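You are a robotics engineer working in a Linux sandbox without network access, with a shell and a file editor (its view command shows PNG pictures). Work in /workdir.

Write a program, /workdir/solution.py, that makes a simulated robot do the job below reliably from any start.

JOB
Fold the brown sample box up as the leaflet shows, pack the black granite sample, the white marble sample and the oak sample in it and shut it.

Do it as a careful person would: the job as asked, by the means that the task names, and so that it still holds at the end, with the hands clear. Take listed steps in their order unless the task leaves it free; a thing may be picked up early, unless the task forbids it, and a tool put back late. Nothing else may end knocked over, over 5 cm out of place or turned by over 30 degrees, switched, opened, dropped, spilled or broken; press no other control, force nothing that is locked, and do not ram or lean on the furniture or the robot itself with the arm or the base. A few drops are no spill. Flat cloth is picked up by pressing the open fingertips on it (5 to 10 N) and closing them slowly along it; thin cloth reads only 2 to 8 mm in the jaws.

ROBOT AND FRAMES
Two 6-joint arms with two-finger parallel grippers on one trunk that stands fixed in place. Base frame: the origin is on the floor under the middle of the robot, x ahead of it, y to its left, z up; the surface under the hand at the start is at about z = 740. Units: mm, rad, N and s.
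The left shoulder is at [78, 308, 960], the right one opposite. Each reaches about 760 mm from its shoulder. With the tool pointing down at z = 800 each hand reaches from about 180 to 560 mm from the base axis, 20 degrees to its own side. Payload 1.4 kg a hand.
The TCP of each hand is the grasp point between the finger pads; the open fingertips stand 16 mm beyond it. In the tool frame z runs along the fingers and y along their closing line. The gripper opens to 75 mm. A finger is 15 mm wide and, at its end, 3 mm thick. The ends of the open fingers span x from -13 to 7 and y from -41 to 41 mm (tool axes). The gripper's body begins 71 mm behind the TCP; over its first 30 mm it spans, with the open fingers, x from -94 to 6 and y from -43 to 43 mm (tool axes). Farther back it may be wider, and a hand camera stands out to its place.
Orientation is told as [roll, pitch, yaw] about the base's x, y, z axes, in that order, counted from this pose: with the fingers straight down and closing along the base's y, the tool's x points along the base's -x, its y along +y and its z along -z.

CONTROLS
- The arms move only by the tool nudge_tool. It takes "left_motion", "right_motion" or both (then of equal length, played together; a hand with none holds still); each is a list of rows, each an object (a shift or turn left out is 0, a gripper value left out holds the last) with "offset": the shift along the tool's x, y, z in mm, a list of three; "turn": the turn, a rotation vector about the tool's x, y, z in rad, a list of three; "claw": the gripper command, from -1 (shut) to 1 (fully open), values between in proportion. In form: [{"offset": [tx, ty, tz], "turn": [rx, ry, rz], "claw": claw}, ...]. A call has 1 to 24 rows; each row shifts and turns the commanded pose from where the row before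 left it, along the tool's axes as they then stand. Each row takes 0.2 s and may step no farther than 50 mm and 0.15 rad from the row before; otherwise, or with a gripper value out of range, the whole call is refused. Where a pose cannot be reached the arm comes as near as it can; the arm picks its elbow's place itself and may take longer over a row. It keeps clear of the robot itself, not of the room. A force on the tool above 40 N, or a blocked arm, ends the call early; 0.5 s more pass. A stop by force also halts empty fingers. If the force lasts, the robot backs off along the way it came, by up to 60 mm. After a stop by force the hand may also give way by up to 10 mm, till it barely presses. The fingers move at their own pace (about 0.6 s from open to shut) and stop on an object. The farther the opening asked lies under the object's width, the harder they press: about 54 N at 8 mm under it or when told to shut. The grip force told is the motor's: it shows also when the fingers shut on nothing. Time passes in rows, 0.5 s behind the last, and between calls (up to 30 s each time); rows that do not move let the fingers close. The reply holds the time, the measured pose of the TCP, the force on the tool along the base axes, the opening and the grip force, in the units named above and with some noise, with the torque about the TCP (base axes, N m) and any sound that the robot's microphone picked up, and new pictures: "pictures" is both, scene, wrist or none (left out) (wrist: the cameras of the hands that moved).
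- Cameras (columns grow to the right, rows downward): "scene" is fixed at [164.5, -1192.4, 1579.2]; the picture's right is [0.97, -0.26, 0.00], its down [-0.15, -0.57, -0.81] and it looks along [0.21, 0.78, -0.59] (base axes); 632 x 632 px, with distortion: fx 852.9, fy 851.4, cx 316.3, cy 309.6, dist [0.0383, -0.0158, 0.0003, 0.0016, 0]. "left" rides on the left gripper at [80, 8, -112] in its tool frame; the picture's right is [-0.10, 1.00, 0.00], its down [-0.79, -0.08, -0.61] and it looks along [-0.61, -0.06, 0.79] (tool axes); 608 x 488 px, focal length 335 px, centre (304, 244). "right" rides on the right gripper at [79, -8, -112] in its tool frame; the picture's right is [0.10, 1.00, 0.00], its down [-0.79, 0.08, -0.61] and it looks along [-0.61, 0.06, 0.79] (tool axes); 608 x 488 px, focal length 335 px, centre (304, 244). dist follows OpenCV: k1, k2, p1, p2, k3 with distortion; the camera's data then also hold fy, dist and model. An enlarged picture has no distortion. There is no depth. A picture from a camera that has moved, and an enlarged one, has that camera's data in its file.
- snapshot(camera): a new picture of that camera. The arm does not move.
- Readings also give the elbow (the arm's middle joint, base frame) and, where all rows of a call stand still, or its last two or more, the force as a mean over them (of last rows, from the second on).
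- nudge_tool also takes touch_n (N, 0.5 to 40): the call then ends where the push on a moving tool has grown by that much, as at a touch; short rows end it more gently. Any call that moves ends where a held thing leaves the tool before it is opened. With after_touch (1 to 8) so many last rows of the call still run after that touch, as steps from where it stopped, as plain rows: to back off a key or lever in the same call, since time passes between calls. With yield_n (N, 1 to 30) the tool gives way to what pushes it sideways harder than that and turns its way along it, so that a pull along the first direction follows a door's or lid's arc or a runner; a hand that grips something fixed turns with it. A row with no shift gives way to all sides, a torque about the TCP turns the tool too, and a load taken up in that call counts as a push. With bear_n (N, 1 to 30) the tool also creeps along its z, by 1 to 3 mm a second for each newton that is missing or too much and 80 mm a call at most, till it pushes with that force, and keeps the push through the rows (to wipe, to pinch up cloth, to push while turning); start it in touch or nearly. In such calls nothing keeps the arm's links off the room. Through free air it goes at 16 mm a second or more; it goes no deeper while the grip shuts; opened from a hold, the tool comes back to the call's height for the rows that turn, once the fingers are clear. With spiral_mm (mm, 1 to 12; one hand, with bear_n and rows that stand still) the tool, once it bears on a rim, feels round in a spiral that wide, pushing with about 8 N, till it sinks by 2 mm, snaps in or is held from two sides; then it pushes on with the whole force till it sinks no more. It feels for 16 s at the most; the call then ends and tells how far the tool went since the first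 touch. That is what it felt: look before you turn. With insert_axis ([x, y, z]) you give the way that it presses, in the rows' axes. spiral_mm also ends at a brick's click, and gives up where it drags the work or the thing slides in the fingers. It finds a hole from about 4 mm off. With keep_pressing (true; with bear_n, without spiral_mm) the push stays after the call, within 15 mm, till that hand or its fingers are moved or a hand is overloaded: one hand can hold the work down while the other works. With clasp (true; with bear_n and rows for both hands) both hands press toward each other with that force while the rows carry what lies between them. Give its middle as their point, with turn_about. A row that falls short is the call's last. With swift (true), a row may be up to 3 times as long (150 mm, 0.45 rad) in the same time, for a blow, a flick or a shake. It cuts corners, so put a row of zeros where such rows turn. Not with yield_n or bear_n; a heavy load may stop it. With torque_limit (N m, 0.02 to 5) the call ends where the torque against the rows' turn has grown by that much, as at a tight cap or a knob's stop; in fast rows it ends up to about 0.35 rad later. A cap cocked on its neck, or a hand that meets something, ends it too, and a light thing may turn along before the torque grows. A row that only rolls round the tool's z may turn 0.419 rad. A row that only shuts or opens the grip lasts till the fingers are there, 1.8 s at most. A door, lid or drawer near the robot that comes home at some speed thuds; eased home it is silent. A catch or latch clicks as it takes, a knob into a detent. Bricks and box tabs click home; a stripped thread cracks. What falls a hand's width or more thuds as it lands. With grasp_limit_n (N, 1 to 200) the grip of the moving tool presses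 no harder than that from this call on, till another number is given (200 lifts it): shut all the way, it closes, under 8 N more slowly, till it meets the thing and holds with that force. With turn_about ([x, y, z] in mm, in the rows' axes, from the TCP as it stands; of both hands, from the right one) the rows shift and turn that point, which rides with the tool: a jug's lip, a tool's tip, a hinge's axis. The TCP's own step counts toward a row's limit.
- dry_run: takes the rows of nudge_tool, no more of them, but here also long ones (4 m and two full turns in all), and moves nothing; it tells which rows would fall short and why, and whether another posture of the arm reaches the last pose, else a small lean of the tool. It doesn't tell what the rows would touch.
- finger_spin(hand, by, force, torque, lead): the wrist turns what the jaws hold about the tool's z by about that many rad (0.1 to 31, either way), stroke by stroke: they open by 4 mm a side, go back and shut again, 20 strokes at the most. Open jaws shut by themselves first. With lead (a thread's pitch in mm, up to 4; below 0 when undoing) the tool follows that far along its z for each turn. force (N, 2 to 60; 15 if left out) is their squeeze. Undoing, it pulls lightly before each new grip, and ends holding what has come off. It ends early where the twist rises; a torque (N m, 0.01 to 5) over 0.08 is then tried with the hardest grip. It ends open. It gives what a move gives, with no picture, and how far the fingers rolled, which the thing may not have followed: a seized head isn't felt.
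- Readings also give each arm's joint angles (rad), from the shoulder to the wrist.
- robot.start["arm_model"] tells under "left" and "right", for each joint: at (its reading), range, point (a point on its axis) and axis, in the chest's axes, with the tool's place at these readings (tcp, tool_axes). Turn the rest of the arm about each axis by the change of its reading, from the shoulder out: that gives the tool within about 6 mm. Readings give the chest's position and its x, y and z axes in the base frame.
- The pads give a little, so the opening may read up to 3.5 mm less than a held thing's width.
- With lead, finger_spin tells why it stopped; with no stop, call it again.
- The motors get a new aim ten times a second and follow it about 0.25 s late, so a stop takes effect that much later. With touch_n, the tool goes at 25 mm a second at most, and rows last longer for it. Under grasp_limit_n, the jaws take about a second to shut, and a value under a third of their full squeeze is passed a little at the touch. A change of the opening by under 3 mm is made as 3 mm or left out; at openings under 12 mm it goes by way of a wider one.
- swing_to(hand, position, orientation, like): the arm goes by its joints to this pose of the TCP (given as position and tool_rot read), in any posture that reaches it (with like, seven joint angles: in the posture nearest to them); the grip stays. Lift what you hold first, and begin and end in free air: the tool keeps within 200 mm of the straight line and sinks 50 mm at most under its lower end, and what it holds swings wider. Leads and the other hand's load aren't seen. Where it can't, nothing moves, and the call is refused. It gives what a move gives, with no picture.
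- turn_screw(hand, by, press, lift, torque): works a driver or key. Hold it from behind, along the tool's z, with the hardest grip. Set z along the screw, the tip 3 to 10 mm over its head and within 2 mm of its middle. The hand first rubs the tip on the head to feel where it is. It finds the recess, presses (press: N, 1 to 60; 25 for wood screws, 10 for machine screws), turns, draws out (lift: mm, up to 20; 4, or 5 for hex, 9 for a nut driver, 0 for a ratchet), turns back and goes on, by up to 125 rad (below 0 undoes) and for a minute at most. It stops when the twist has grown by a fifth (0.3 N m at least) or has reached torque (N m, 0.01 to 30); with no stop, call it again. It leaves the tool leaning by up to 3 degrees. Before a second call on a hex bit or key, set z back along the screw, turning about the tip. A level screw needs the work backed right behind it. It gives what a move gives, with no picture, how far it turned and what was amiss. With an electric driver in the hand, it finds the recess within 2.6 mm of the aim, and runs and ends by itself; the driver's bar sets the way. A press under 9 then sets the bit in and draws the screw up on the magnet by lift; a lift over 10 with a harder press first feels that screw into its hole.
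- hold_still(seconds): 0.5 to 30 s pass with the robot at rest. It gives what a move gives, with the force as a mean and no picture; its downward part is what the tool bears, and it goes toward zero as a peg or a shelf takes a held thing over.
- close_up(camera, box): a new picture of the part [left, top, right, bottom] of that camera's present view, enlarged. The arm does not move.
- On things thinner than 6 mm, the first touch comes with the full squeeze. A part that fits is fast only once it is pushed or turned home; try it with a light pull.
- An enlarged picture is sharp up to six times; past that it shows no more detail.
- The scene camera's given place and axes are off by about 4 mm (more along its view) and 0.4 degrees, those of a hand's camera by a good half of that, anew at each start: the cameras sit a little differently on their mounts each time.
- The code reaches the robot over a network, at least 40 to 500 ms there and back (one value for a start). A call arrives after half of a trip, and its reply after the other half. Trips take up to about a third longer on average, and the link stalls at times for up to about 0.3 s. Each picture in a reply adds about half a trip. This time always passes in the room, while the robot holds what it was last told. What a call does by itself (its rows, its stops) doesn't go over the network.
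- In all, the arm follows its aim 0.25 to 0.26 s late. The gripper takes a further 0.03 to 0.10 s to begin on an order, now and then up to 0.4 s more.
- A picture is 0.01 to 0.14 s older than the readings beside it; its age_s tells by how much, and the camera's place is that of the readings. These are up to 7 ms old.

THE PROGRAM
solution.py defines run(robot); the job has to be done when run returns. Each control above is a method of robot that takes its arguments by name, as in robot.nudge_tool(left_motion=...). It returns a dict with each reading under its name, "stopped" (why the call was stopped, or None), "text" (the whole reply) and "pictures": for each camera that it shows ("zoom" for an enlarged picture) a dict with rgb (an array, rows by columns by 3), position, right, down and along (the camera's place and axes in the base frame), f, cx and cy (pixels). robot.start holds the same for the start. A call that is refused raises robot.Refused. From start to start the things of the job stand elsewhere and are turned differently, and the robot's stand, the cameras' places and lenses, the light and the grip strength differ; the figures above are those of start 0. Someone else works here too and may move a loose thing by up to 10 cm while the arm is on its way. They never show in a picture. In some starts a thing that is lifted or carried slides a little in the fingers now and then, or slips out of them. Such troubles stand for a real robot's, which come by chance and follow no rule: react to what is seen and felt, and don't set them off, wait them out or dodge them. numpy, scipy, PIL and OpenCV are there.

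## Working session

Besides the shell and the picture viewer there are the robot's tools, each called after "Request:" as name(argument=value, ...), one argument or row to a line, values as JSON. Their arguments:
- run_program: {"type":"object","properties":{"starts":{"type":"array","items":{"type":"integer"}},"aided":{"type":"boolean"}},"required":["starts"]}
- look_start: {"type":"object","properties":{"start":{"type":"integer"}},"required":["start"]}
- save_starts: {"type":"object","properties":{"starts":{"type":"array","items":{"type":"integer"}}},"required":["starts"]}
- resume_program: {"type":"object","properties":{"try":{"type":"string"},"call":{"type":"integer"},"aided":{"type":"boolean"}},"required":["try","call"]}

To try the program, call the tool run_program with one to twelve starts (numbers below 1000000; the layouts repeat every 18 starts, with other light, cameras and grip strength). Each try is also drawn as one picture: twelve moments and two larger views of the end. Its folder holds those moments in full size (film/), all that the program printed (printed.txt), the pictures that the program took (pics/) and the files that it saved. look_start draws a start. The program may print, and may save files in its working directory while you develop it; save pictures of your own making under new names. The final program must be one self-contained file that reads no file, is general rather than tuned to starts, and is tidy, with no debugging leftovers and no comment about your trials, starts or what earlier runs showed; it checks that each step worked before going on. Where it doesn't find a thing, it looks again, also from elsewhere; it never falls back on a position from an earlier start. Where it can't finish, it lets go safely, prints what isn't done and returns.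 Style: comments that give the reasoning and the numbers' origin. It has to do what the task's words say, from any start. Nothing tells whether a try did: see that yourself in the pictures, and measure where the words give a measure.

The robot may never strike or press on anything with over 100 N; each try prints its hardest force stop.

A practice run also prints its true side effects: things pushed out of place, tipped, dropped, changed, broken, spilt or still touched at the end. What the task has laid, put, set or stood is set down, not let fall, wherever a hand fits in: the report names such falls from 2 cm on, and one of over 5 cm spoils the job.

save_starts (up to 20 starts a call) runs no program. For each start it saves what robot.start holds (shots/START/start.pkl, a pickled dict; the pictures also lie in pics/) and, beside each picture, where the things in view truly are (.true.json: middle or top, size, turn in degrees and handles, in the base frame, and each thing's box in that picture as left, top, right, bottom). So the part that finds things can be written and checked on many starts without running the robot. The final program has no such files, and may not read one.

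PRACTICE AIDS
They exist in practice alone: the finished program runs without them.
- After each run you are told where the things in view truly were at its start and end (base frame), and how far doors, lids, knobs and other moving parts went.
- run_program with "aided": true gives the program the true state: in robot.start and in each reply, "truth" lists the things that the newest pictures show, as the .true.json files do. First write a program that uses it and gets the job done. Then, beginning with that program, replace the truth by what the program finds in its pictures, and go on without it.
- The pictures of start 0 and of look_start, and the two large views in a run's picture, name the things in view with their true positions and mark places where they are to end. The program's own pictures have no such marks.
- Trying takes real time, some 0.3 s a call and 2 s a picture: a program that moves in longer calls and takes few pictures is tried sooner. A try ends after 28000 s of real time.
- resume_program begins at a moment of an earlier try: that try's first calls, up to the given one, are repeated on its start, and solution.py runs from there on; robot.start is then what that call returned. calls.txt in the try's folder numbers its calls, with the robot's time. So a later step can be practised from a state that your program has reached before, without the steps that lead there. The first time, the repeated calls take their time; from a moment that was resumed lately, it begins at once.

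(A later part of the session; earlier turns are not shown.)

```bash
cd /workdir; cat src/l_site.py src/n_pack.py src/w_flow.py src/x_dev.py dev/e.py mk.sh
```

```text
# ---------------------------------------------------------------- where to work
def footprint(box):
    return np.vstack([np.linspace(box.on(name, *a), box.on(name, *b), 2 + int(np.linalg.norm(b - a) / 30))[1:]
                      for name, panel in PANELS.items() for a, b in zip(panel.outline, np.roll(panel.outline, 1, 0))])


def job(hands, table, own, feet, press=0):
    """What a job costs for a stack of poses of the box. table: for each way to do it, the tool's poses in the box's frame."""
    def cost(rig, poses):
        p = placed(poses, A([[p for p, R in row] for row in table]))
        R = np.einsum("bij,okjl->bokil", rots(EZ, poses[:, 2]), A([[R for p, R in row] for row in table]))
        best = np.full(len(poses), 500.0)
        for h in hands:
            q, room = rig.arms[h].ik(p, R)
            rough = own + 400 * np.maximum(0, 0.2 - room).max(-1)
            fair = np.nonzero(rough < np.minimum(70, rough.min(1, keepdims=True) + 15))
            np.minimum.at(best, fair[0], own[fair[1]] + strain(rig, h, q[fair], room[fair], 70, press=press).max(-1))
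        return best + 3 * np.maximum(0, 15 - look_up(rig.firm, placed(poses, feet)).min(1))
    return cost


def stroke_job(name):
    o, Rp = Box([0, 0, 0]).frames[name]
    e = Rp[:, 0]
    options = [(v, tilt, flip) for v in (-15, 15) for tilt in (-10, 0, 10) for flip in (1, -1)]
    table = [[(o + v * Rp[:, 1] - 20 * e + flip * R[:, 1] * w / 2 + 2 * EZ, R)
              for R, w in ((leaning(e, 4, tilt, flip), 75), (leaning(e, -42, tilt, flip), 50))] for v, tilt, flip in options]
    return job(HANDS, table, A([0.9 * abs(tilt) for v, tilt, flip in options]), A([o - 35 * e, o - 10 * e]), 20)


def upright_job(side):
    box = Box([0, 0, 0], {side: 80})
    table = [[(p + lift * EZ, R) for lift in (0, 55)] for p, R in (wall_grip(box, side, -3, *grip) for grip in GRIPS)]
    return job(HANDS, table, A([0.3 * abs(tilt) for v, tilt, flip in GRIPS]), A([[0, 0, TABLE]]))


def pack_job():
    options = [(tilt * flip, flip) for tilt in (0, -20) for flip in (1, -1)]
    table = [[(A([*place, TABLE + z]), leaning(EY, 0, *o)) for place, z in zip(PLACES, (10, 80, 80))] for o in options]
    return job(["left"], table, A([0.5 * abs(tilt) for tilt, flip in options]), A([[0, 0, TABLE]]))


def both_hands(x, y, turn, skew=(0, 0)):
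    """A job for two hands: the ranges of the box's pose in which stance() finds room for both arms."""
    def cost(rig, poses):
        lo, hi = A([x, y, turn]).T
        skewed = poses - np.outer((poses[:, :2] - [350, 0]) @ skew, EZ)
        feet = placed(poses, pose_grid((-65, 65), (-80, 80), [TABLE]))
        return (np.abs(skewed - np.clip(skewed, lo, hi)) @ [1, 1, 3] + 0.07 * np.maximum(0, -80 - poses[:, 1])
                + 3 * np.maximum(0, 10 - look_up(rig.firm, feet).min(1)))
    return cost


EARS_JOB = both_hands((350, 390), (-205, 30), (-11, -4), (0, 0.035))
ROLL_JOB = both_hands((290, 415), (-200, 60), (6, 14), (0.1, -0.03))
LID_JOB = both_hands((320, 430), (-200, 75), (0, 12))


def site(rig, box, job, effort, later, turn, elsewhere):
    """The pose of the box, not far from its present one, from which a job (and if cheaply, the later ones) is best done."""
    edge = footprint(Box([0, 0, 0], box.angles))
    now = look_up(rig.clear, placed(box.pose[None], edge)).min()

    def ranked(d):
        d = np.vstack([np.zeros(3), d if turn else d[d[:, 2] == 0]])
        cost = 0.03 * np.linalg.norm(d * [1, 1, 3], axis=1) + 8 * d.any(1) + 40 * elsewhere * (np.linalg.norm(d * [1, 1, 3], axis=1) < 30)
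        for t in (1, 0.75, 0.5, 0.25):
            way = placed(box.pose + t * d, edge)
            cost = cost + 3 * np.maximum(0, 50 - look_up(rig.firm, way.mean(1)))
            cost = cost + 2 * np.maximum(0, (15 if t == 1 else min(now, 8)) - look_up(rig.clear, way).min(1)) * d.any(1)
            d, cost = d[cost < cost.min() + 60], cost[cost < cost.min() + 60]
        for weight, limit, each in [(1, 500, job)] + [(0.3, 30, each) for each in later]:
            cost = cost + weight * np.minimum(each(rig, box.pose + d), limit)
            keep = np.argsort(cost)[:600]
            d, cost = d[keep], cost[keep]
        return d, cost
    coarse = ranked(pose_grid(range(-180, 181, 20), range(-360, 361, 30), np.arange(-90, 91, 7.5)))[0]
    fine = coarse[:4, None] + pose_grid((-10, 0, 10), range(-20, 21, 10), (-2.5, 0, 2.5))
    tried = []
    for d, cost in zip(*ranked(np.vstack([coarse[:200], *fine]))):
        if len(tried) == 20 or tried and cost > min(tried)[0]:
            break
        if all(np.linalg.norm((d - before) * [1, 1, 4]) > 22 for total, *before in tried):
            tried.append((cost + max(0, effort(Box(box.pose + d, box.angles)) - 30), *d))
    return box.pose + min(tried)[1:]


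# ---------------------------------------------------------------- packing
PLACES = [(38, 24), (-38, 24), (0, -41)]


def seek_sample(rig, kind):
    """Look for a sample where it was lost, and then at one spot of the table after another."""
    spots = GRID[50:90:20, 40:140:20].reshape(-1, 3)
    spots, blocks = spots[look_up(rig.firm, spots) > -30], rig.box.blocks()
    for spot in [rig.lost_at, *spots[np.argsort(np.linalg.norm(spots - rig.lost_at, axis=1))]]:
        h, views = HANDS[int(spot[1] < -100)], []
        for _ in range(2):
            views += look_from(rig, h, viewpoints(rig, h, spot, (280, 450), blocks, 55)[:4], blocks)
        pose = find_sample(views, kind, around(spot, 224), TABLE + BOARD / 2) if views else None
        if pose is not None:
            return pose
    raise Failed("the %s sample isn't to be seen" % kind)


def lies_in(box, sample):
    return sample is not None and (np.abs((sample - box.pose)[:2] @ box.R[:2, :2]) < (75, 65)).all()


def set_down(rig, h, over, put, blocks):
    """Carry what the hand holds over a place and lower it till it bears. Gives how much higher the hand stays than asked."""
    arm = rig.arms[h]
    withdraw(rig, h, 85)
    rig.travel(h, arm.ik(*above(arm, *over, 0))[0], blocks=blocks)
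    arm.learn()
    if arm.width > 40:
        rig.go(h, *put, step=10)
    return rig.error(h)[2]


def pack(rig, box, kind):
    place = PLACES[SAMPLES.index(kind)]
    sample = rig.samples.pop(kind) if kind in rig.samples else seek_sample(rig, kind)
    rig.lost_at = A([*sample[:2], TABLE])
    if lies_in(box, sample):
        yield 0
        rig.done.add(kind + " sample")
        return

    def poses(across, tilt, flip, end):
        R = leaning(Rz(sample[2] + 90 * across) @ EY, 0, tilt, flip)
        R1 = Rz(box.pose[2] + 180 * end - sample[2]) @ R
        p = A([*sample[:2], TABLE + 3 + lowest(R)])
        return [(p + 85 * EZ, R), (p, R), (box.at(*place, 80), R1), (box.at(*place, 1 + lowest(R)), R1)]
    options = [(across, tilt * flip, flip, end) for across in (0, 1) for tilt in range(-40, 11, 10) for flip in (1, -1) for end in (0, 1)]
    cost, h, option, q = choose(rig, options, poses, lambda across, tilt, flip, end: 25 * across + 0.5 * abs(tilt), 60, near=box.blocks())
    yield cost
    arm = rig.arms[h]
    clear_of(rig, h, q, box.blocks())
    reach(rig, {h: (*poses(*option)[0], 1)}, box.blocks())
    seen = find_sample([View(rig, h)], kind, around(sample, 112))
    if seen is None:
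        raise Moved
    seen[2] -= 180 * round((seen[2] - sample[2]) / 180)
    if np.linalg.norm(seen - sample) > 20:
        rig.samples[kind] = seen
        raise Moved
    sample = seen
    high, take, over, put = poses(*option)
    rig.go(h, take[0] + 38 * EZ, take[1], step=15)
    arm.learn()
    rig.go(h, *take, step=6)
    rig.go(h, take[0] + (rig.error(h)[2] + 4) * EZ, take[1])
    rig.play({h: [(arm.aim, -1, None)]}, rest=3, grasp_limit_n=200)
    if not 44 < arm.width < 64:
        raise Failed("the %s sample isn't in the jaws" % kind)
    rig.lost_at = (take[0] + put[0]) / 2
    inside = set_down(rig, h, over, put, box.blocks()) < 23
    if not inside:
        set_down(rig, h, high, take, box.blocks())
    if arm.width < 40:
        raise Failed("the %s sample has slipped out" % kind)
    rig.lost_at = arm.tip()
    rig.play({h: [(arm.aim, claw_of(arm.width + 10), None)]})
    withdraw(rig, h, 110)
    if not inside:
        raise Failed("the %s sample doesn't go down into the box" % kind)
    if lies_in(box, find_sample([View(rig, h)], kind, around(put[0], 28), TABLE + CARD)):
        rig.done.add(kind + " sample")
    glance(rig, h, {})


# ---------------------------------------------------------------- the job
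def look_round(rig, aside):
    """Find the blank from on high and calibrate the arms on it. Gives the high views and all views, if they agree."""
    high = {}
    for h in HANDS[::-1]:
        arm = rig.arms[h]
        arm.cal, arm.cast = 0 * arm.cal, 0 * arm.cast
        high[h] = high_views(rig, h, aside)
        if not high[h]:
            return None
        arm.cast = colour_cast(high[h])
        for view in high[h]:
            view.place()
    overview = high["left"] + high["right"]
    box = find_blank(overview)
    if box is None:
        return None
    views = overview + [view for h in HANDS for view in close_views(rig, h, box, high[h])]
    for rough in (True, False):
        box, fitting = calibrate(rig, views, box, rough)
    rig.box = box
    return (overview, views) if all(sum(view.arm.name == h for view in fitting) >= 7 for h in HANDS) else None


def survey(rig):
    found = next(filter(None, (look_round(rig, aside) for aside in (0, -15, 15, -35))), None)
    if not found:
        raise Failed("the flat box isn't to be seen")
    overview, views = found
    rig.blocks = find_leaflet(views)
    map_table(rig, views, rig.box)
    rig.lost_at = rig.box.o
    for kind in SAMPLES:
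        places = around(rig.lost_at, 280) if rig.samples else GRID[(rig.clear < 20) & (rig.firm > -50)][::2, :2]
        pose = find_sample(overview, kind, places) if len(places) else None
        if pose is not None:
            rig.samples[kind], rig.lost_at = pose, A([*pose[:2], TABLE])


def open_steps(rig):
    """What is still to do, in the leaflet's order: (what, where it can be done, the move and its arguments)."""
    steps = [(side, stroke_job(side), stroke, side, 160, 12, 79) for side in SIDES]
    steps += [(ear, EARS_JOB, fold_ear, ear) for ear in EARS]
    steps += [("upright near side", upright_job("near side"), set_upright, "near side")]
    steps += [("top", stroke_job("top"), stroke, "top", 90, 1, 12.5)]
    steps += [("upright far side", upright_job("far side"), set_upright, "far side")]
    steps = [] if rig.clicked else steps + [("front wall", ROLL_JOB, roll_front)]
    steps += [(wing, stroke_job(wing), stroke, wing, 158, 8, 85) for wing in WINGS]
    steps += [("flap", stroke_job("flap"), stroke, "flap", 90, 1, 22)]
    steps += [("back wall", lambda *at: LID_JOB(*at) + pack_job()(*at), raise_lid)]
    steps += [(kind + " sample", pack_job(), pack, kind) for kind in SAMPLES]
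    steps += [("lid", LID_JOB, shut_lid)]
    done = rig.done | {"upright " + side for side in SIDES if rig.box.angles[side] > 78.5}
    return [step for step in steps if step[0] not in done]


def do_step(rig, steps, moves):
    """The first of the steps, or the move of the box that it needs first. Tells whether it was such a move."""
    what, where, move, *arguments = steps[0]
    box, stuck = rig.box, rig.setbacks % 4 == 3 and not moves
    doing, goal = move(rig, box, *arguments), box.pose
    cost = next(doing)
    if (where(rig, box.pose[None])[0] > 10 or cost > 45 or stuck) and moves < 2 and "back wall" not in rig.done:
        goal = site(rig, box, where, lambda b: next(move(rig, b, *arguments)), list(dict.fromkeys(step[1] for step in steps))[1:4],
                    max(box.angles.values()) > 65, stuck)
    shifting = (goal != box.pose).any()
    if shifting:
        doing = carry(rig, box, goal)
        cost = next(doing)
    if cost > AWKWARD * (1 + rig.setbacks / 2):
        raise Failed("it is out of reach")
    next(doing, None)
    return shifting


def let_go(rig):
    for h, arm in rig.arms.items():
        if arm.tip()[2] < TABLE + 70:
            rig.play({h: [(arm.ik(*arm.true())[0], claw_of(min(75, arm.width + 20)), None)]}, grasp_limit_n=200)
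            withdraw(rig, h, 120)


PATIENCE = 12


def work(rig):
    upset, moves, setbacks, furthest = False, 0, collections.Counter(), collections.Counter()
    while steps := open_steps(rig):
        what = steps[0][0]
        rig.setbacks = setbacks[what]
        if rig.setbacks == PATIENCE:
            raise Failed("%d tries in a row failed" % PATIENCE)
        try:
            if upset:
                let_go(rig)
                look(rig, rig.box, rig.loose, HANDS)
                upset = False
                continue
            if do_step(rig, steps, moves):
                moves += 1
                continue
        except Moved:
            pass
        except (Failed, ValueError) as trouble:
            print("%s: %s" % (what, trouble))
            upset = True
        gained = what in rig.done or rig.box.angles.get(what, 0) > furthest[what] + 6
        if gained:
            furthest[what] = rig.box.angles.get(what, 0)
        setbacks[what], moves = 0 if gained else setbacks[what] + 1, 0


def finish(rig):
    for attempt in range(3):
        try:
            let_go(rig)
            for h in HANDS:
                park(rig, h, rig.box.blocks() if rig.box else [])
            return
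        except Failed as trouble:
            print("drawing back: %s" % trouble)


# ---------------------------------------------------------------- dev helpers
import pickle, time, traceback, glob, os
np.set_printoptions(precision=1, suppress=True, linewidth=200)
TRUE_NAME = {n: n.replace("far", "left").replace("near", "right") for n in PANELS}
TRUE_NAME.update({"front": "front wall", "top": "wall top", "inner": "inner wall", "back": "back wall", "flap": "lid flap", "far wing": "left lid wing", "near wing": "right lid wing"})
ABBR = {n: "".join(w[0] for w in n.split()) if " " in n else n for n in PANELS}
class Dev: chunk = 0; calls = 0; truth = {}; t = 0; delta = np.zeros(3); assist = False; looks = 0; stop = None; shown = {}; fresh = set(); rig = None; watch = ()
def log(*a):
    with open("log.txt", "a") as f: print(*a, file=f)
def true_pose():
    b = Dev.truth.get("brown sample box")
    return None if b is None else A([*b["centre"][:2], b["yaw"] % 360 - 180])
def true_angles(fresh=True): return {n: Dev.truth[t]["now"] for n, t in TRUE_NAME.items() if t in (Dev.fresh if fresh else Dev.truth)}
def brief(d, lim=1.5): return " ".join("%s%.0f" % (ABBR[k], v) for k, v in d.items() if abs(v) > lim)
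def take_truth(r):
    if r.get("truth"):
        T = {t["name"].replace("brown sample box ", ""): t for t in r["truth"]}
        Dev.truth.update(T); Dev.fresh = set(T)
_call = Rig.call
def call(self, name, **kw):
    n = len(kw.get("left_motion") or kw.get("right_motion") or ())
    if name == "nudge_tool" and Dev.chunk and n > Dev.chunk:
        for i in range(0, n, Dev.chunk):
            r = call(self, name, **{k: v[i:i + Dev.chunk] if "motion" in k else v for k, v in kw.items()})
            if r["stopped"]: break
        return r
    Dev.calls += 1
    r = _call(self, name, **kw)
    take_truth(r); Dev.t = r.get("t", Dev.t)
    if name == "dry_run":
        if "short" in r["text"]: log("   ! dry", r["text"][:150])
    elif name not in ("snapshot", "close_up"):
        s = "     %d t%.0f %s" % (Dev.calls, Dev.t, "" if name == "nudge_tool" else name[:5])
        for h, arm in self.arms.items():
            if self.box is not None and (h + "_motion" in kw or name == "hold_still" and arm.push is not None):
                p, R = arm.true(); b = self.box
                s += " %s(%.0f,%.0f,%.1f) e(%.0f,%.0f,%.0f) w%.1f g%.0f F%.0f" % (h[0], *(p - b.o) @ b.R, *self.error(h) @ b.R, arm.width, arm.grip, arm.force[2])
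        now = true_angles()
        s += " " + brief({k: v for k, v in now.items() if abs(v - Dev.shown.get(k, 0)) > 1}, -1)
        Dev.shown.update({k: v for k, v in now.items() if abs(v - Dev.shown.get(k, 0)) > 1})
        if self.box is not None and "brown sample box" in Dev.fresh:
            d = true_pose() + Dev.delta - self.box.pose
            if np.abs(d).max() > 3 or Dev.truth["brown sample box"]["tilt"]: s += " box(%.0f,%.0f,%.0f)^%d" % (*(d @ self.box.R)[:2], d[2], Dev.truth["brown sample box"]["tilt"])
        extra = [l[:110] for l in r["text"].split("\n") if not l.startswith(("t:", "left_", "right_", "chest", "left joints", "right joints", "stops so far"))]
        log(s, *["SLIP" if "left the tool" in l else "! " + l for l in extra])
    return r
Rig.call = call
def dump(views):
    return [dict(h=v.arm.name, png=cv2.imencode('.png', v.rgb)[1], f=v.f, centre=v.centre, q=v.q, width=v.width, mate_q=v.mate_q, mate_width=v.mate_width) for v in views]
VIEWS = []
_vinit = View.__init__
def vinit(self, rig, h): _vinit(self, rig, h); VIEWS.append(self); self.truth = true_angles(), true_pose() if "brown sample box" in Dev.fresh else None
View.__init__ = vinit
def keep(kind, rig, views, **kw):
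    Dev.looks += 1
    ang = {k: v for view in views for k, v in view.truth[0].items()}
    pose = ([v.truth[1] + Dev.delta for v in views if v.truth[1] is not None] or [None])[-1]
    pickle.dump(dict(kind=kind, views=dump(views), cal={h: (a.cal, a.cast) for h, a in rig.arms.items()}, angles=ang, pose=pose, things=Dev.truth, **kw), open("v%04d_%s.pkl" % (Dev.calls, kind), "wb"))
    return ang, pose
def wrap(name):
    def deco(f):
        old = globals()[name]
        globals()[name] = lambda *a, **k: f(old, *a, **k)
    return deco
@wrap("look")
def _(old, rig, expected, loose, hands=(), *a, **k):
    n, t = len(VIEWS), time.process_time()
    box = old(rig, expected, loose, hands, *a, **k)
    views = VIEWS[n:]; del VIEWS[n:]
    ang, pose = keep("look", rig, views, expected=(expected.pose, expected.angles), loose=loose, got=(box.pose, box.angles))
    err = {k: box.angles[k] - v for k, v in ang.items()}
    log("  look", Dev.calls, "".join(v.arm.name[0] for v in views), [round(outline_share(v, box), 2).item() for v in views], box.pose, brief({k: box.angles[k] for k in loose}, -1),
        "| err", None if pose is None else box.pose - pose, brief(err, 2.5), "cpu%.1f" % (time.process_time() - t))
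    if Dev.assist:
        bad = pose is not None and np.abs((box.pose - pose) * [1, 1, 3]).max() > 8
        rig.box = Box(pose if bad else box.pose, box.angles | {k: v for k, v in ang.items() if abs(err[k]) > 3})
    return rig.box
@wrap("glance")
def _(old, rig, h, *a):
    n, before = len(VIEWS), rig.box
    try: return old(rig, h, *a)
    finally:
        view = VIEWS[n]; del VIEWS[n:]
        keep("glance", rig, [view], expected=(before.pose, before.angles))
        log("    glance", h[0], rig.box.pose - before.pose, round(outline_share(view, rig.box), 2))
@wrap("find_sample")
def _(old, views, kind, *a, **k):
    pose = old(views, kind, *a, **k)
    t = [t for n, t in Dev.truth.items() if n.startswith(kind)]
    if len(views) < 4: keep("sample", Dev.rig, views, sample=kind, args=a, kw=k)
    log("  sample", kind, pose, t and (t[0]["centre"], t[0]["yaw"] % 180))
    return pose
@wrap("calibrate")
def _(old, rig, views, box, rough):
    box, fitting = old(rig, views, box, rough)
    if true_pose() is not None: Dev.delta = box.pose - true_pose()
    log("  cal", len(views), "".join(v.arm.name[0] for v in fitting), box.pose, Dev.delta)
    return box, fitting
@wrap("stance")
def _(old, *a, **k):
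    r = old(*a, **k); log("    stance", r[1], round(r[0])); return r
@wrap("choose")
def _(old, *a, **k):
    r = old(*a, **k); log("    choose", r[1], round(r[0]), r[2]); return r
@wrap("site")
def _(old, rig, box, job, effort, later, *a):
    r = old(rig, box, job, effort, later, *a); log("  site", box.pose, r, [round(j(rig, p[None])[0]) for p in (box.pose, r) for j in [job]], [round(j(rig, r[None])[0]) for j in later]); return r
class Stop(BaseException): pass
@wrap("do_step")
def _(old, rig, steps, *a):
    VIEWS.clear()
    d = {k: v for k, v in rig.__dict__.items() if k not in ("robot", "arms", "box")}
    pickle.dump((d, (rig.box.pose, rig.box.angles), {h: a.__dict__ for h, a in rig.arms.items()}, (Dev.calls, Dev.delta, Dev.truth)), open("c%04d.pkl" % Dev.calls, "wb"))
    log("STEP", steps[0][0], "call", Dev.calls, "t%.0f" % Dev.t, "setbacks %d" % rig.setbacks * bool(rig.setbacks))
    if Dev.stop and Dev.stop(steps[0][0]): raise Stop
    try: return old(rig, steps, *a)
    except (Failed, Moved) as e: log("  FAILED", repr(e), [f.name for f in traceback.extract_tb(e.__traceback__) if f.name[0] not in "_<"]); raise
def load(robot, path):
    d, box, arms, (Dev.calls, Dev.delta, Dev.truth) = pickle.load(open(path, "rb"))
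    rig = Rig.__new__(Rig); rig.__dict__.update(d); rig.arms = {}
    for h, a in arms.items():
        rig.arms[h] = Arm.__new__(Arm); rig.arms[h].__dict__.update(a)
    rig.robot, rig.box, rig.loose = robot, Box(*box), {}
    rig.__dict__.setdefault("setbacks", 0)
    if not hasattr(rig, "done"):
        a = rig.box.angles
        rig.done = {n for n in (*SIDES, *EARS, *WINGS) if a[n] > 60} | {n for n in ("top", "flap") if a[n] > 9} | {k + " sample" for k in rig.packed}
        rig.done |= {"upright " + n for n in SIDES if a[n] > 79}
        rig.done |= {"back wall"} if a["back"] > 20 else set()
    return rig
def dev_run(robot, checkpoints=()):
    t = time.time(); take_truth(robot.start)
    try:
        if robot.start.get("t", 1) > 0:
            path = min(("/workdir/runs/%s/c%04d.pkl" % c for c in checkpoints), key=lambda p: mismatch(robot, p))
            Dev.rig = rig = load(robot, path)
        else:
            Dev.rig = rig = Rig(robot)
            try: survey(rig)
            finally: keep("survey", rig, VIEWS)
        work(rig)
        finish(rig)
        log("DONE"); print("DONE")
    except Stop: print("stopped")
    except Exception as e:
        log(traceback.format_exc()); print("ERROR", repr(e))
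    log("END real %.0f sim %.0f cpu %.0f" % (time.time() - t, Dev.t, time.process_time()))
def mismatch(robot, path):
    arms = pickle.load(open(path, "rb"))[2]
    for h, pic in robot.start.get("pictures", {}).items():
        if h in arms:
            a = Arm.__new__(Arm); a.__dict__.update(arms[h]); p, R = a.fk(a.q)
            return np.linalg.norm(p + R @ a.cam_p - pic["position"])
    return sum(np.abs(A(robot.start[h + "_joint angles"])[JOINTS] - arms[h]["q"]).sum() for h in HANDS)
def run(robot):
    global PATIENCE
    PATIENCE = 6
    Dev.stop = lambda what: Dev.t > 1900
    dev_run(robot)
#!/bin/bash
cd /workdir; cat src/[a-w]_*.py src/x_dev.py ${1:-dev/e.py} > solution.py; python3 -c "import ast;ast.parse(open('solution.py').read())"
```

```bash
cd /workdir; cat src/e_vis.py src/f_survey.py; cat dev/lib.py dev/maps.py dev/ed.py
```

```text
# ---------------------------------------------------------------- pictures
# Corners of a finger, from the middle of its tip's inner edge, and the gripper's body in the right hand's picture.
FINGER_HULL = A([(6.5, 0, 0), (6.5, 3, 0), (-6.2, 0, 0), (-93, 0, -67), (6.5, 0, -87), (6.5, 22, -65), (6.5, 26, -90)])
BODY_IN_PICTURE = A([(15, 372), (285, 358), (295, 400), (500, 400), (500, 488), (15, 488)])
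PLATE_POINTS = pose_grid(range(-156, 165, 20), range(-420, 421, 20), (800, 850))
CARD_OVER_TABLE = 0.565  # in log(red / blue); a camera's colour cast shifts both alike


class Camera:
    """A hand's camera at a posture of its arm."""

    def __init__(self, rig, h, q):
        self.arm, self.mate = rig.arms[h], rig.arms[other(h)]
        self.q, self.width, self.mate_q, self.mate_width = q, self.arm.width, self.mate.q, self.mate.width
        self.f, self.centre = self.arm.f, self.arm.centre
        self.place()

    def place(self):
        """Place the camera by the arm's calibration as it now is, and mark what the robot itself hides."""
        self.tip, R = self.arm.true(self.q)
        self.p, self.R = self.arm.camera(self.tip, R)
        self.home = self.p, self.R
        hidden = np.zeros(self.arm.shape, np.uint8)
        cv2.fillPoly(hidden, [BODY_IN_PICTURE if self.arm.side < 0 else BODY_IN_PICTURE * [-1, 1] + [608, 0]], 1)
        for side in (1, -1):
            corners = self.project(self.tip + ((FINGER_HULL + [0, self.width / 2, 0]) * [1, side, 1]) @ R.T)
            cv2.fillConvexPoly(hidden, cv2.convexHull(corners.astype(np.int32)), 1)
        for centre, radius in zip(*self.mate.balls(self.mate_q + self.mate.cal[:6], self.mate_width)):
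            depth = (centre - self.p) @ self.R[:, 2]
            if depth > 30:
                cv2.circle(hidden, self.project(centre).astype(int), int((radius + 5) * self.f / depth), 1, -1)
        ahead = PLATE_POINTS[(PLATE_POINTS - self.p) @ self.R[:, 2] > 10]
        if len(ahead):
            cv2.fillConvexPoly(hidden, cv2.convexHull(self.project(ahead).astype(np.int32)), 1)
        self.open = 1 - cv2.dilate(hidden, np.ones((13, 13), np.uint8))

    def project(self, P):
        d = (P - self.p) @ self.R
        return self.centre + self.f * d[..., :2] / np.maximum(d[..., 2:], 5)

    def at(self, field, P):
        """A field's pixels at points of the room; 0 outside the picture."""
        u, v = np.moveaxis(np.clip(self.project(P), -1, 2000).astype(int), -1, 0)
        inside = (u > 0) & (v > 0) & (u < field.shape[1]) & (v < field.shape[0])
        return field[v * inside, u * inside] * inside.reshape(inside.shape + (1,) * (field.ndim - 2))

    def move(self, shift, turn):
        self.p, self.R = self.tip + shift + rv(turn) @ (self.p - self.tip), rv(turn) @ self.R


class View(Camera):
    """A picture from a hand's camera, taken now."""

    def __init__(self, rig, h):
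        self.rgb = rig.call("snapshot", camera=h)["pictures"][h]["rgb"]
        super().__init__(rig, h, rig.arms[h].q + rig.arms[h].lag)

    def place(self):
        super().place()
        colour = cv2.GaussianBlur(self.rgb.astype(np.float32), (0, 0), 0.7) + 8
        red, green, blue = np.moveaxis(colour, -1, 0)
        # In strong light the red channel is full before the others; card and table both have green^2 = 1.12 red blue.
        red = np.where(red > 256, np.maximum(red, green * green / blue / 1.12), red)
        self.light = green
        self.warmth = np.log(red / blue) - self.arm.cast[0]
        self.green = cv2.GaussianBlur(np.log(green * green / red / blue), (0, 0), 2) - self.arm.cast[1]
        self.brown = red - blue * math.exp(self.arm.cast[0])
        self.card = np.clip((self.warmth - CARD_OVER_TABLE / 2) / 0.12, -1, 1) * self.open
        self.table = (np.abs(self.warmth) < 0.25) & (self.green > -0.045) & (self.open > 0)


def placed(poses, P):
    """Points of a thing at the origin, for each of a stack of poses (x, y, degrees)."""
    flat = P.reshape(-1, 3) @ np.swapaxes(rots(EZ, poses[:, 2]), 1, 2) + (poses * [1, 1, 0])[:, None]
    return flat.reshape(len(poses), *P.shape)


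def search(parts, poses, step, size):
    """The pose at which outlines best part a colour from its surroundings, from coarse to fine, and its score.

    parts: (view, field that is +1 on the colour and -1 off it, outline points, their outward normals).
    """
    while True:
        score = 0
        for view, field, P, N in parts:
            k = max(1, int(step / 6))
            points = np.vstack([P[::k] - step * N[::k], P[::k] + step * N[::k]])
            signs = np.repeat([k, -k], len(points) // 2)
            score = score + np.concatenate([view.at(field, placed(some, points)) @ signs
                                            for some in np.array_split(poses, 1 + len(poses) // 1000)])
        if step < 4:
            return poses[score.argmax()], score.max()
        step /= 2
        near = pose_grid(*[(-1, 0, 1)] * 3) * [step, step, math.degrees(step / size)]
        poses = np.unique((poses[np.argsort(-score)[:int(4 * step)], None] + near).reshape(-1, 3).round(3), axis=0)


# ---------------------------------------------------------------- seeing the box
def edge_points():
    """Every 6 mm round each panel: the panel, the panel whose crease this is (0 at a cut edge), place, outward normal."""
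    rows = []
    for k, (name, panel) in enumerate(PANELS.items()):
        creases = [(j, p) for j, p in enumerate(PANELS.values()) if p.parent == name or (j == k and p.parent)]
        for a, b in zip(panel.outline, np.roll(panel.outline, -1, 0)):
            length, t = np.linalg.norm(b - a), unit(b - a)
            n = A([t[1], -t[0]]) * np.sign(A([t[1], -t[0]]) @ (a - panel.outline.mean(0)))
            for s in np.linspace(3, length - 3, max(1, int(length / 6))):
                u, v = a + s * t
                crease = 0
                for j, p in creases:
                    uj, vj, _ = (panel.at + panel.axes @ [u, v, 0] - p.at) @ p.axes
                    if abs(uj) < 0.8 and p.lo[1] < vj < p.hi[1]:
                        crease = j
                tab = name == "inner" and n[0] > 0.9 and 33.5 < abs(v) < 67
                rows.append((k, crease, u + 3.2 * tab, v, 0, *n, 0))
    rows = A(rows)
    return rows[:, 0].astype(int), rows[:, 1].astype(int), rows[:, 2:5], rows[:, 5:]


def half_planes(outline):
    hull = cv2.convexHull(outline.astype(np.float32))[:, 0].astype(float)
    t = unit(np.roll(hull, -1, 0) - hull)
    n = np.c_[t[:, 1], -t[:, 0]]
    n *= np.sign(dot(n, hull - hull.mean(0)))[:, None]
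    return np.resize(np.c_[n, -dot(n, hull)], (8, 3))


def lineage(name):
    return [name] + lineage(PANELS[name].parent) if PANELS[name].parent else []


EDGE_PANEL, EDGE_CREASE, EDGE_AT, EDGE_OUT = edge_points()
ALL = np.full(len(NAMES), True)
BOUNDS = A([half_planes(panel.outline) for panel in PANELS.values()])
MOVES_WITH = A([[crease in lineage(name) for crease in NAMES] for name in NAMES])


def first_hit(box, eye, P, own):
    """How far along the rays from the eye to P (1 at P) a panel other than their own is met; inf if none is."""
    e = np.einsum("kij,ki->kj", box.axes, eye - box.origins)[:, None]
    d = (P - eye) @ box.axes
    t = -e[..., 2] / (d[..., 2] + 1e-9)
    hit = e + t[..., None] * d
    hit[..., 2] = 1
    inside = ((hit @ np.swapaxes(BOUNDS, 1, 2)).max(-1) < 0.5) & (t > 0)
    inside[own, np.arange(len(P))] = False
    return np.where(inside, t, np.inf).min(0)


class Edges:
    """The edge points of some panels (a mask) as a view should show them."""

    def __init__(self, view, box, panels=ALL):
        i = np.nonzero(panels[EDGE_PANEL])[0]
        self.view, self.box, self.panel = view, box, EDGE_PANEL[i]
        axes = box.axes[self.panel]
        middle = box.origins[self.panel] + np.einsum("nij,nj->ni", axes, EDGE_AT[i])
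        self.N, normal, ray = np.einsum("nij,nj->ni", axes, EDGE_OUT[i]), axes[..., 2], middle - view.p
        aside = unit(cross(cross(normal, self.N), ray))
        aside *= np.sign(dot(aside, self.N))[:, None]
        self.backed = first_hit(box, view.p, middle + 5 * aside, self.panel) < np.inf
        # Against the table the brown ends with the face that is turned to the camera, for a cut edge is dark.
        dark_line = self.backed & (dot(self.N, ray) < 0)
        self.P = middle - (CARD / 2 * np.sign(dot(normal, ray)) * ~dark_line)[:, None] * normal
        self.uv = view.project(self.P)
        self.n = unit(view.project(self.P + aside) - self.uv)
        self.within = A([self.P - 3 * self.N, self.P - 3 * self.N - 3 * aside])
        covered = first_hit(box, view.p, self.P - aside, self.panel) < 1 - 4 / np.linalg.norm(ray, axis=1)
        crease = EDGE_CREASE[i] > 0
        self.seen = ~covered & ~(crease & self.backed) & (view.at(view.open, self.P + 3 * aside) > 0) & (view.at(view.open, self.P - 3 * aside) > 0)

    def match(self, reach):
        """For the seen points: the strongest step in brown within reach (pixels), and how far out it lies."""
        uv, n, view = self.uv[self.seen], self.n[self.seen], self.view
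        s = np.arange(-reach - 1, reach + 1.01, 0.5)
        q = (uv[:, None] + s[:, None] * n[:, None] - 0.5)[..., ::-1].transpose(2, 0, 1)
        backed = self.backed[self.seen, None]
        value = np.where(backed, *(map_coordinates(field, q, order=1, mode="nearest") for field in (view.light, view.brown)))
        step, s = (value[:, :-4] - value[:, 4:]) / (value.max(1, keepdims=True).clip(0) + 25), s[2:-2]
        step = np.where(backed, 0.7 * np.abs(step), step) * map_coordinates(view.open, q, order=0)[:, 2:-2]
        step *= 1 - 0.3 * (s / reach) ** 2
        best = step.max(1)
        w = np.maximum(0, step - 0.6 * best[:, None]) * (np.abs(s - s[step.argmax(1)][:, None]) < 2)
        return best, dot(w, s) / (w.sum(1) + 1e-9)

    def support(self, reach=2.5):
        """For each point: up to 1 where the picture shows the edge, below 0 where it doesn't or shows no card."""
        out = 2.0 * np.minimum(self.view.at(self.view.card, self.within).max(0), 0)
        out[self.seen] += np.clip(self.match(reach)[0] / 0.08 - 1, -1, 1)
        return out

    def slopes(self):
        """How the seen points move outward in the picture with the box's pose and creases, and with the camera's place."""
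        view, box = self.view, self.box
        P, uv, normal = self.P[self.seen], self.uv[self.seen], self.n[self.seen]
        G = np.c_[normal * view.f, -dot(normal, uv - view.centre)] @ view.R.T / ((P - view.p) @ view.R[:, 2:])
        creases = dot(cross(P[:, None] - box.origins, G[:, None]), -box.axes[..., 1]) * MOVES_WITH[self.panel[self.seen]]
        return np.c_[G[:, :2], np.radians(np.c_[cross(P - box.o, G)[:, 2], creases])], -np.c_[G, cross(P - view.tip, G)]

    def noise(self):
        return np.where(self.backed[self.seen], 3.0, 1.0)


def refine(views, box, spread, slack, reaches=(6, 4, 3, 2.5, 2.5), panels=ALL):
    """Fit the box to the pictures' edges (Gauss-Newton). Gives the box and the information matrix of the pictures.

    spread: how far its pose and its angles may be off; slack: how far each camera may be. The cameras stay where it puts them.
    """
    prior = np.concatenate([spread, *slack]) ** -2.0
    x, n = np.zeros(len(prior)), len(spread)
    start = np.r_[box.pose, list(box.angles.values())]
    for reach in reaches:
        H, g = np.zeros((len(x), len(x))), -prior * x
        for k, view in enumerate(views):
            e = Edges(view, box, panels)
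            strength, off = e.match(reach)
            J = np.zeros((len(off), len(x)))
            J[:, :n], J[:, n + 6 * k:n + 6 * k + 6] = e.slopes()
            w = (strength > 0.07) / (e.noise() ** 2 + (off / max(0.6, reach / 4)) ** 2)
            H, g = H + (J.T * w) @ J, g + J.T @ (w * off)
        step = np.linalg.solve(H + np.diag(prior), g)
        x += step
        box = Box((start + x[:n])[:3], dict(zip(NAMES, (start + x[:n])[3:])))
        for k, view in enumerate(views):
            view.move(*step[n + 6 * k:n + 6 * k + 6].reshape(2, 3))
    return box, H


def viewpoints(rig, h, target, distances, blocks, steepest=45, n=2500):
    """Postures from which a hand's camera has the target in the part of its picture that the fingers leave free."""
    arm, rng = rig.arms[h], rig.rng
    ray = A([-sind(20), 0, cosd(20)])
    R = rots(EZ, rng.uniform(0, 360, n)) @ rots(EY, steepest * rng.uniform(0, 1, n) ** 0.5) @ rots(EZ, rng.uniform(0, 360, n)) @ DOWN @ Ry(20)
    eye = target - rng.uniform(*distances, (n, 1)) * (R @ ray)
    tip = eye - R @ arm.cam_p
    q, room = arm.ik(tip, R)
    q = q[(room > 0.1) & (tip[:, 2] > TABLE + 70) & (q[:, 1] > -0.43) & (q[:, 2] < 2.35)]
    return q[rig.gap(h, q, 75, (), [block([0, 0, TABLE], [2000, 2000, 30]), *blocks]) > 25]


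# ---------------------------------------------------------------- the first look round
def rest_pose(rig, h):
    arm = rig.arms[h]
    return arm.ik(A([270, 380 * arm.side, 900.0]), Rz(20 * arm.side) @ DOWN)[0]


def park(rig, h, blocks):
    withdraw(rig, h)
    rig.travel(h, rest_pose(rig, h), blocks=blocks, rest=0)


def move_to(rig, h, q, claw, blocks, rest=1, stay=False):
    """Take an arm to a posture; the other arm makes room first if it is in the way, unless it is to stay."""
    withdraw(rig, h)
    if not stay and rig.gap(h, np.linspace(rig.arms[h].aim, q, 9)[2:], 75, fixed=False).min() < 15:
        if np.abs(rig.arms[other(h)].aim - rest_pose(rig, other(h))).max() > 0.1:
            park(rig, other(h), blocks)
    rig.travel(h, q, claw, blocks, rest)


def look_from(rig, h, postures, blocks=()):
    """A picture (in a list) from the first of these postures to which there is a way."""
    for q in postures:
        try:
            move_to(rig, h, q, 1.0, blocks, rest=2)
        except Failed:
            continue
        return [View(rig, h)]
    return []


def high_views(rig, h, aside):
    arm, views = rig.arms[h], []
    for inward, pitch in ((0, 0), (45, 0), (40, 28), (0, 28)):
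        turn = Rz(-arm.side * (inward + aside) - 8 * (h == "right"))
        q, room = arm.ik(arm.base + turn @ [255 + pitch, 0, 0] + np.arange(30, -60, -5)[:, None] * EZ, turn @ Ry(-pitch) @ DOWN)
        views += look_from(rig, h, [q[np.argmax(room > 0.05)]])
    return views


def close_views(rig, h, box, taken):
    """Pictures of the blank from postures that differ as much as they can from one another."""
    views = []
    beyond = [block([footprint(box)[:, 0].max() + 510, 0, TABLE], [500, 2000, 270])]
    for y in (60, -40, -200, 60, -120, 0):
        q = viewpoints(rig, h, box.at(0, y), (230, 340), beyond)
        if len(q):
            apart = np.linalg.norm((q[:, None] - A([view.q for view in taken + views])) * [1, 1, 1, 1, 1.5, 0.6], axis=2).min(1)
            views += look_from(rig, h, q[np.argsort(-apart)[len(q) // 10:][:3]], beyond)
    return views


def colour_cast(views):
    """The table's warmth and green in one camera: it makes the lower of two peaks as far apart as table and card."""
    warmth, green = np.hstack([A([v.warmth, v.green])[:, (v.open > 0) & (v.light > 90)] for v in views])
    count = cv2.GaussianBlur(np.histogram(warmth, 200, (-0.5, 1.5))[0].astype(float), (1, 0), 0, sigmaY=3)[:, 0]
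    apart = round(100 * CARD_OVER_TABLE)
    table = (count[:-apart] * count[apart:]).argmax() / 100 - 0.495
    return A([table, np.percentile(green[np.abs(warmth - table) < 0.15], 70)])


def fingertips(views):
    """Where the open fingers' tips are (tool axes) and where they show: the fingers are what never looks brown."""
    brown, view, found = np.max([v.brown for v in views], axis=0), views[0], []
    R = view.arm.true(view.q)[1]
    for side in (1, -1):
        tip = A([4.8, side * (view.width / 2 + 2), 0])
        u, v = view.project(view.tip + R @ tip).astype(int)
        window = brown[v - 25:v + 30, u - 40:u + 40]
        if np.median(window) > 40:
            finger = window < 0.55 * np.median(window)
            labels = cv2.connectedComponents(finger.astype(np.uint8))[1]
            rows, columns = np.nonzero(labels == np.bincount(labels[finger], minlength=1).argmax())
            if rows.min() > 0:
                found.append((tip, A([u - 39.5 + columns[rows < rows.min() + 3].mean(), v - 25 + rows.min()])))
    return found


FLAT = np.r_[np.full(3, 1e-3), np.full(len(NAMES), 1e-3)]


def outline_parts(views, box, panels=ALL):
    """The box's outline against the table, in its own frame, for search()."""
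    parts = []
    for view in views:
        e = Edges(view, box, panels)
        parts.append((view, view.card, (e.P[~e.backed] - box.o) @ box.R + TABLE * EZ, e.N[~e.backed] @ box.R))
    return parts


def locate_camera(view, box, rough):
    """Move a view's camera to where the flat blank puts it. Gives how many edge points fit (0 if too few) and the information matrix."""
    if rough:
        poses = box.pose + pose_grid(range(-48, 49, 12), range(-48, 49, 12), range(-9, 10, 3))
        seen = Box(search(outline_parts([view], box), poses, 12, 200)[0])
        turn = math.radians(box.pose[2] - seen.pose[2]) * EZ
        view.move(box.o + rv(turn) @ (view.tip - seen.o) - view.tip, turn)
        refine([view], box, FLAT, [np.r_[15, 15, 15, 0.05, 0.05, 0.05]], (20, 14, 10))
    H = refine([view], box, FLAT, [np.r_[8, 8, 8, 0.03, 0.03, 0.03]], (7, 5, 3, 2.5, 2.5))[1]
    e = Edges(view, box)
    hits = e.support(1.5)[e.seen & ~e.backed] > 0
    return hits.sum() * (hits.sum() > (70 if rough else 40) and hits.mean() > 0.8), H[-6:, -6:]


def find_blank(views):
    """The blank's pose. From afar it looks much the same end for end, so both ways round are fitted closely."""
    parts = outline_parts(views, Box([400, 0, 0]))
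    first = search(parts, pose_grid(range(150, 701, 30), range(-500, 501, 30), range(-180, 180, 10)), 28, 200)[0]
    reverse = np.r_[Box(first).at(0, -135)[:2], first[2] - 180 * np.sign(first[2] + 1e-3)]
    second = search(parts, reverse + pose_grid(range(-60, 61, 15), range(-60, 61, 15), range(-10, 11, 5)), 14, 200)[0]
    fits = []
    for pose in (first, second):
        fits.append(sum(locate_camera(view, Box(pose), True)[0] for view in views))
        for view in views:
            view.place()
    return Box((first, second)[np.argmax(fits)]) if max(fits) else None


CAL_SIGMA = np.r_[np.radians([0.7, 1, 1, 2.2, 2, 2]), 2.3, 2.3, 2.3, np.radians([0.25] * 3), 0.5, 0.7, 0.7, 2.7, 2.7, 2.7, np.radians([0.45] * 3)]


def calibrate(rig, views, box, rough):
    """Fit both arms' joint offsets, sag and camera mounts, and the blank's pose, to where the blank puts the cameras."""
    tips = {h: fingertips([v for v in views if v.arm.name == h]) for h in HANDS}
    shots = []
    for view in views:
        fitting, H = locate_camera(view, box, rough)
        if fitting:
            scatter = np.linalg.inv(H + 1e-6 * np.eye(6)) + np.diag([0.6] * 3 + [0.002] * 3) ** 2
            shots.append((view, np.linalg.cholesky(np.linalg.inv(scatter)).T))

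    def misfit(x):
        cal, turn = dict(zip(HANDS, x[:-3].reshape(2, -1))), Rz(x[-1])
        out = []
        for view, weight in shots:
            arm = view.arm
            p, R = arm.camera(*arm.true(view.q, cal[arm.name]), cal[arm.name])
            p, R = (p - box.o - [*x[-3:-1], 0]) @ turn + box.o, turn.T @ R @ view.R.T
            out.append(weight @ np.r_[p + R @ (view.tip - view.p) - view.tip, logr(R)])
        for h in HANDS:
            p, R = rig.arms[h].camera(np.zeros(3), np.eye(3), cal[h])
            for tip, pixel in tips[h]:
                d = (tip - p) @ R
                out.append((views[0].centre + views[0].f * d[:2] / d[2] - pixel) / 1.2)
        return np.concatenate(out + [x[:-3] / np.tile(CAL_SIGMA, 2), x[-3:] / 50])
    fit = least_squares(misfit, np.r_[rig.arms["left"].cal, rig.arms["right"].cal, 0, 0, 0], loss="soft_l1", f_scale=2.0, x_scale=np.r_[CAL_SIGMA, CAL_SIGMA, 1, 1, 1], ftol=1e-4)
    rig.arms["left"].cal, rig.arms["right"].cal = fit.x[:-3].reshape(2, -1)
    for view in views:
        view.place()
    fitting = [view for (view, weight), misses in zip(shots, fit.fun[:6 * len(shots)].reshape(-1, 6)) if np.abs(misses).max() < 5]
    return Box(box.pose + fit.x[-3:]), fitting
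import glob,os,sys
os.makedirs('/tmp/smoke',exist_ok=True); os.chdir('/tmp/smoke')
_src=''.join(open(f).read() for f in sorted(glob.glob('/workdir/src/[a-%s]_*.py'%globals().get('UPTO','w'))))
open('/tmp/smoke/all.py','w').write(_src)
exec(compile(_src,'/tmp/smoke/all.py','exec'))
import json,time,pickle
np.set_printoptions(precision=1, suppress=True, linewidth=200)
ABBR = {n: "".join(w[0] for w in n.split()) if " " in n else n for n in PANELS}
def brief(d, lim=1.5): return " ".join("%s%.0f" % (ABBR[k], v) for k, v in d.items() if abs(v) > lim)
class FakeRobot:
    class Refused(Exception): pass
    def __init__(s,n): s.start=pickle.load(open(f'/workdir/shots/{n%36}/start.pkl','rb'))
def make_views(rig,raw):
    out=[]
    for d in raw:
        v=View.__new__(View); v.__dict__.update(d); v.rgb=cv2.imdecode(d['png'],1); v.arm,v.mate=rig.arms[d['h']],rig.arms[other(d['h'])]; v.place(); out.append(v)
    return out
def start_truth(n): return {t['name']:t for m in (n%18,n%18+18) for f in glob.glob(f'/workdir/shots/{m}/pics/*.true.json') for t in json.load(open(f))['things']}
def overlay(v,box):
    im=v.rgb.copy(); im[v.open==0]=im[v.open==0]//2+A([0,0,60],np.uint8)
    e=Edges(v,box); s=e.support()
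    for uv,k,ok,b in zip(e.uv,s,e.seen,e.backed):
        if (ok or k<0) and np.abs(uv).max()<2000: cv2.circle(im,((uv-.5)*8).astype(int),12,((0,0,255) if b else (0,255,0)) if k>0 else (255,0,0),-1,cv2.LINE_AA,3)
    return im
def sheet(ims,cols=4,w=400,name='/workdir/dev/a.png'):
    ims=[cv2.resize(i,(w,w*ims[0].shape[0]//ims[0].shape[1]),interpolation=cv2.INTER_AREA) for i in ims]
    while len(ims)%cols: ims.append(ims[0]*0)
    cv2.imwrite(name,np.vstack([np.hstack(ims[i:i+cols]) for i in range(0,len(ims),cols)])[...,::-1])
def surveys():
    for f in sorted(glob.glob('/workdir/runs/06[57]*/views.pkl')):
        n=int(f.split('start')[1].split('/')[0]); raw,pose=pickle.load(open(f,'rb')); cal,p=pickle.load(open(f.replace('views','cal'),'rb'))
        rig=Rig(FakeRobot(n))
        for h in HANDS: rig.arms[h].cal,rig.arms[h].cast=cal[h]
        yield n,rig,make_views(rig,raw),Box(p)
def ckpt(path):
    d, box, arms, dev = pickle.load(open(path, "rb"))
    rig = Rig.__new__(Rig); rig.__dict__.update(d); rig.arms = {}
    for h, a in arms.items():
        rig.arms[h] = Arm.__new__(Arm); rig.arms[h].__dict__.update(a)
    rig.box = Box(*box); rig.robot=FakeRobot(0)
    return rig
def kept(path):
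    d=pickle.load(open(path,'rb')); c=sorted(glob.glob(os.path.dirname(path)+'/c*.pkl'))
    rig=ckpt(c[0]) if c else Rig(FakeRobot(int(path.split('start')[1].split('/')[0])))
    for h in HANDS: rig.arms[h].cal,rig.arms[h].cast=d['cal'][h]
    return rig,make_views(rig,d['views']),d
def runs(pat): return sorted(glob.glob('/workdir/runs/'+pat))
def scatter(x,y,c,xl,yl,cl,title='',size=450):
    im=np.full((size,size,3),255,np.uint8); f=lambda a,l:(a-l[0])/(l[1]-l[0])
    for l,ax in ((xl,0),(yl,1)):
        st=10**math.floor(math.log10((l[1]-l[0])/2.5)); st*=1 if (l[1]-l[0])/st<12 else 2
        for t in np.arange(math.ceil(l[0]/st)*st,l[1],st):
            p=int(f(t,l)*size)
            if ax==0: cv2.line(im,(p,0),(p,size),(220,220,220)); cv2.putText(im,'%g'%t,(p,size-3),0,0.35,(0,0,0))
            else: cv2.line(im,(0,size-p),(size,size-p),(220,220,220)); cv2.putText(im,'%g'%t,(0,size-p),0,0.35,(0,0,0))
    col=cv2.applyColorMap((np.clip(f(A(c,float),cl),0,1)*255).astype(np.uint8)[:,None],cv2.COLORMAP_JET)[:,0,::-1]
    for a,b,k in zip(x,y,col): cv2.circle(im,(int(np.clip(f(a,xl),-1,2)*size),size-int(np.clip(f(b,yl),-1,2)*size)),2,k.tolist(),-1)
    cv2.putText(im,title,(40,15),0,0.5,(0,0,0)); return im
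exec(open('/workdir/dev/lib.py').read())
ims=[]
for pat in sys.argv[1].split(','):
    cs=runs(pat+'/c*.pkl'); rig=ckpt(cs[0]); n=int(pat.split('start')[1])
    S=0.6
    px=lambda P: np.c_[(600-P[...,1])*S,(850-P[...,0])*S].astype(np.int32)
    yy,xx=np.meshgrid(600-np.arange(int(1400*S))/S,850-np.arange(int(900*S))/S)
    P=np.stack([xx,yy],-1)
    im=np.zeros(xx.shape+(3,),np.uint8); im[look_up(rig.firm,P)>0]=(200,200,200); im[look_up(rig.clear,P)<0]=(200,80,80)
    for c,col in ((cs[0],(0,0,255)),(cs[-1],(0,150,0))):
        b=Box(ckpt(c).box.pose,ckpt(c).box.angles)
        for name,p in PANELS.items(): cv2.polylines(im,[px(A([b.on(name,*k) for k in p.outline]))],True,col,1)
    for k,s in rig.samples.items(): cv2.circle(im,px(s[None,:2])[0],10,(255,255,0),2)
    for h,a in rig.arms.items(): cv2.circle(im,px(a.base[None])[0],20,(255,0,255),2)
    for c,half,R in rig.blocks: cv2.polylines(im,[px(A([c+R@(half*[i,j,1]) for i,j in ((-1,-1),(-1,1),(1,1),(1,-1))]))],True,(0,255,255),1)
    for x in range(0,801,100): cv2.putText(im,str(x),(0,int((850-x)*S)),0,0.4,(255,255,255))
    for y in range(-700,501,200): cv2.putText(im,str(y),(int((600-y)*S)-10,535),0,0.4,(255,255,255))
    cv2.putText(im,pat,(50,20),0,0.6,(255,255,255))
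    ims.append(im)
sheet(ims,2,760)
def sub(f,a,b,n=1):
    f='/workdir/src/'+[g for g in __import__('os').listdir('/workdir/src') if g.startswith(f+'_')][0]
    s=open(f).read(); assert a in s,(f,a[:60]); open(f,'w').write(s.replace(a,b,n))
def cut(f,a,b,new):
    """replace from a up to (not incl.) b; b None = end of the def/class starting at a"""
    import re
    f='/workdir/src/'+[g for g in __import__('os').listdir('/workdir/src') if g.startswith(f+'_')][0]
    s=open(f).read(); i=s.index(a)
    if b is None:
        m=re.search(r'\n\n\n',s[i:]); j=i+m.start()+1 if m else len(s)
    else: j=s.index(b,i)
    open(f,'w').write(s[:i]+new+s[j:])
```

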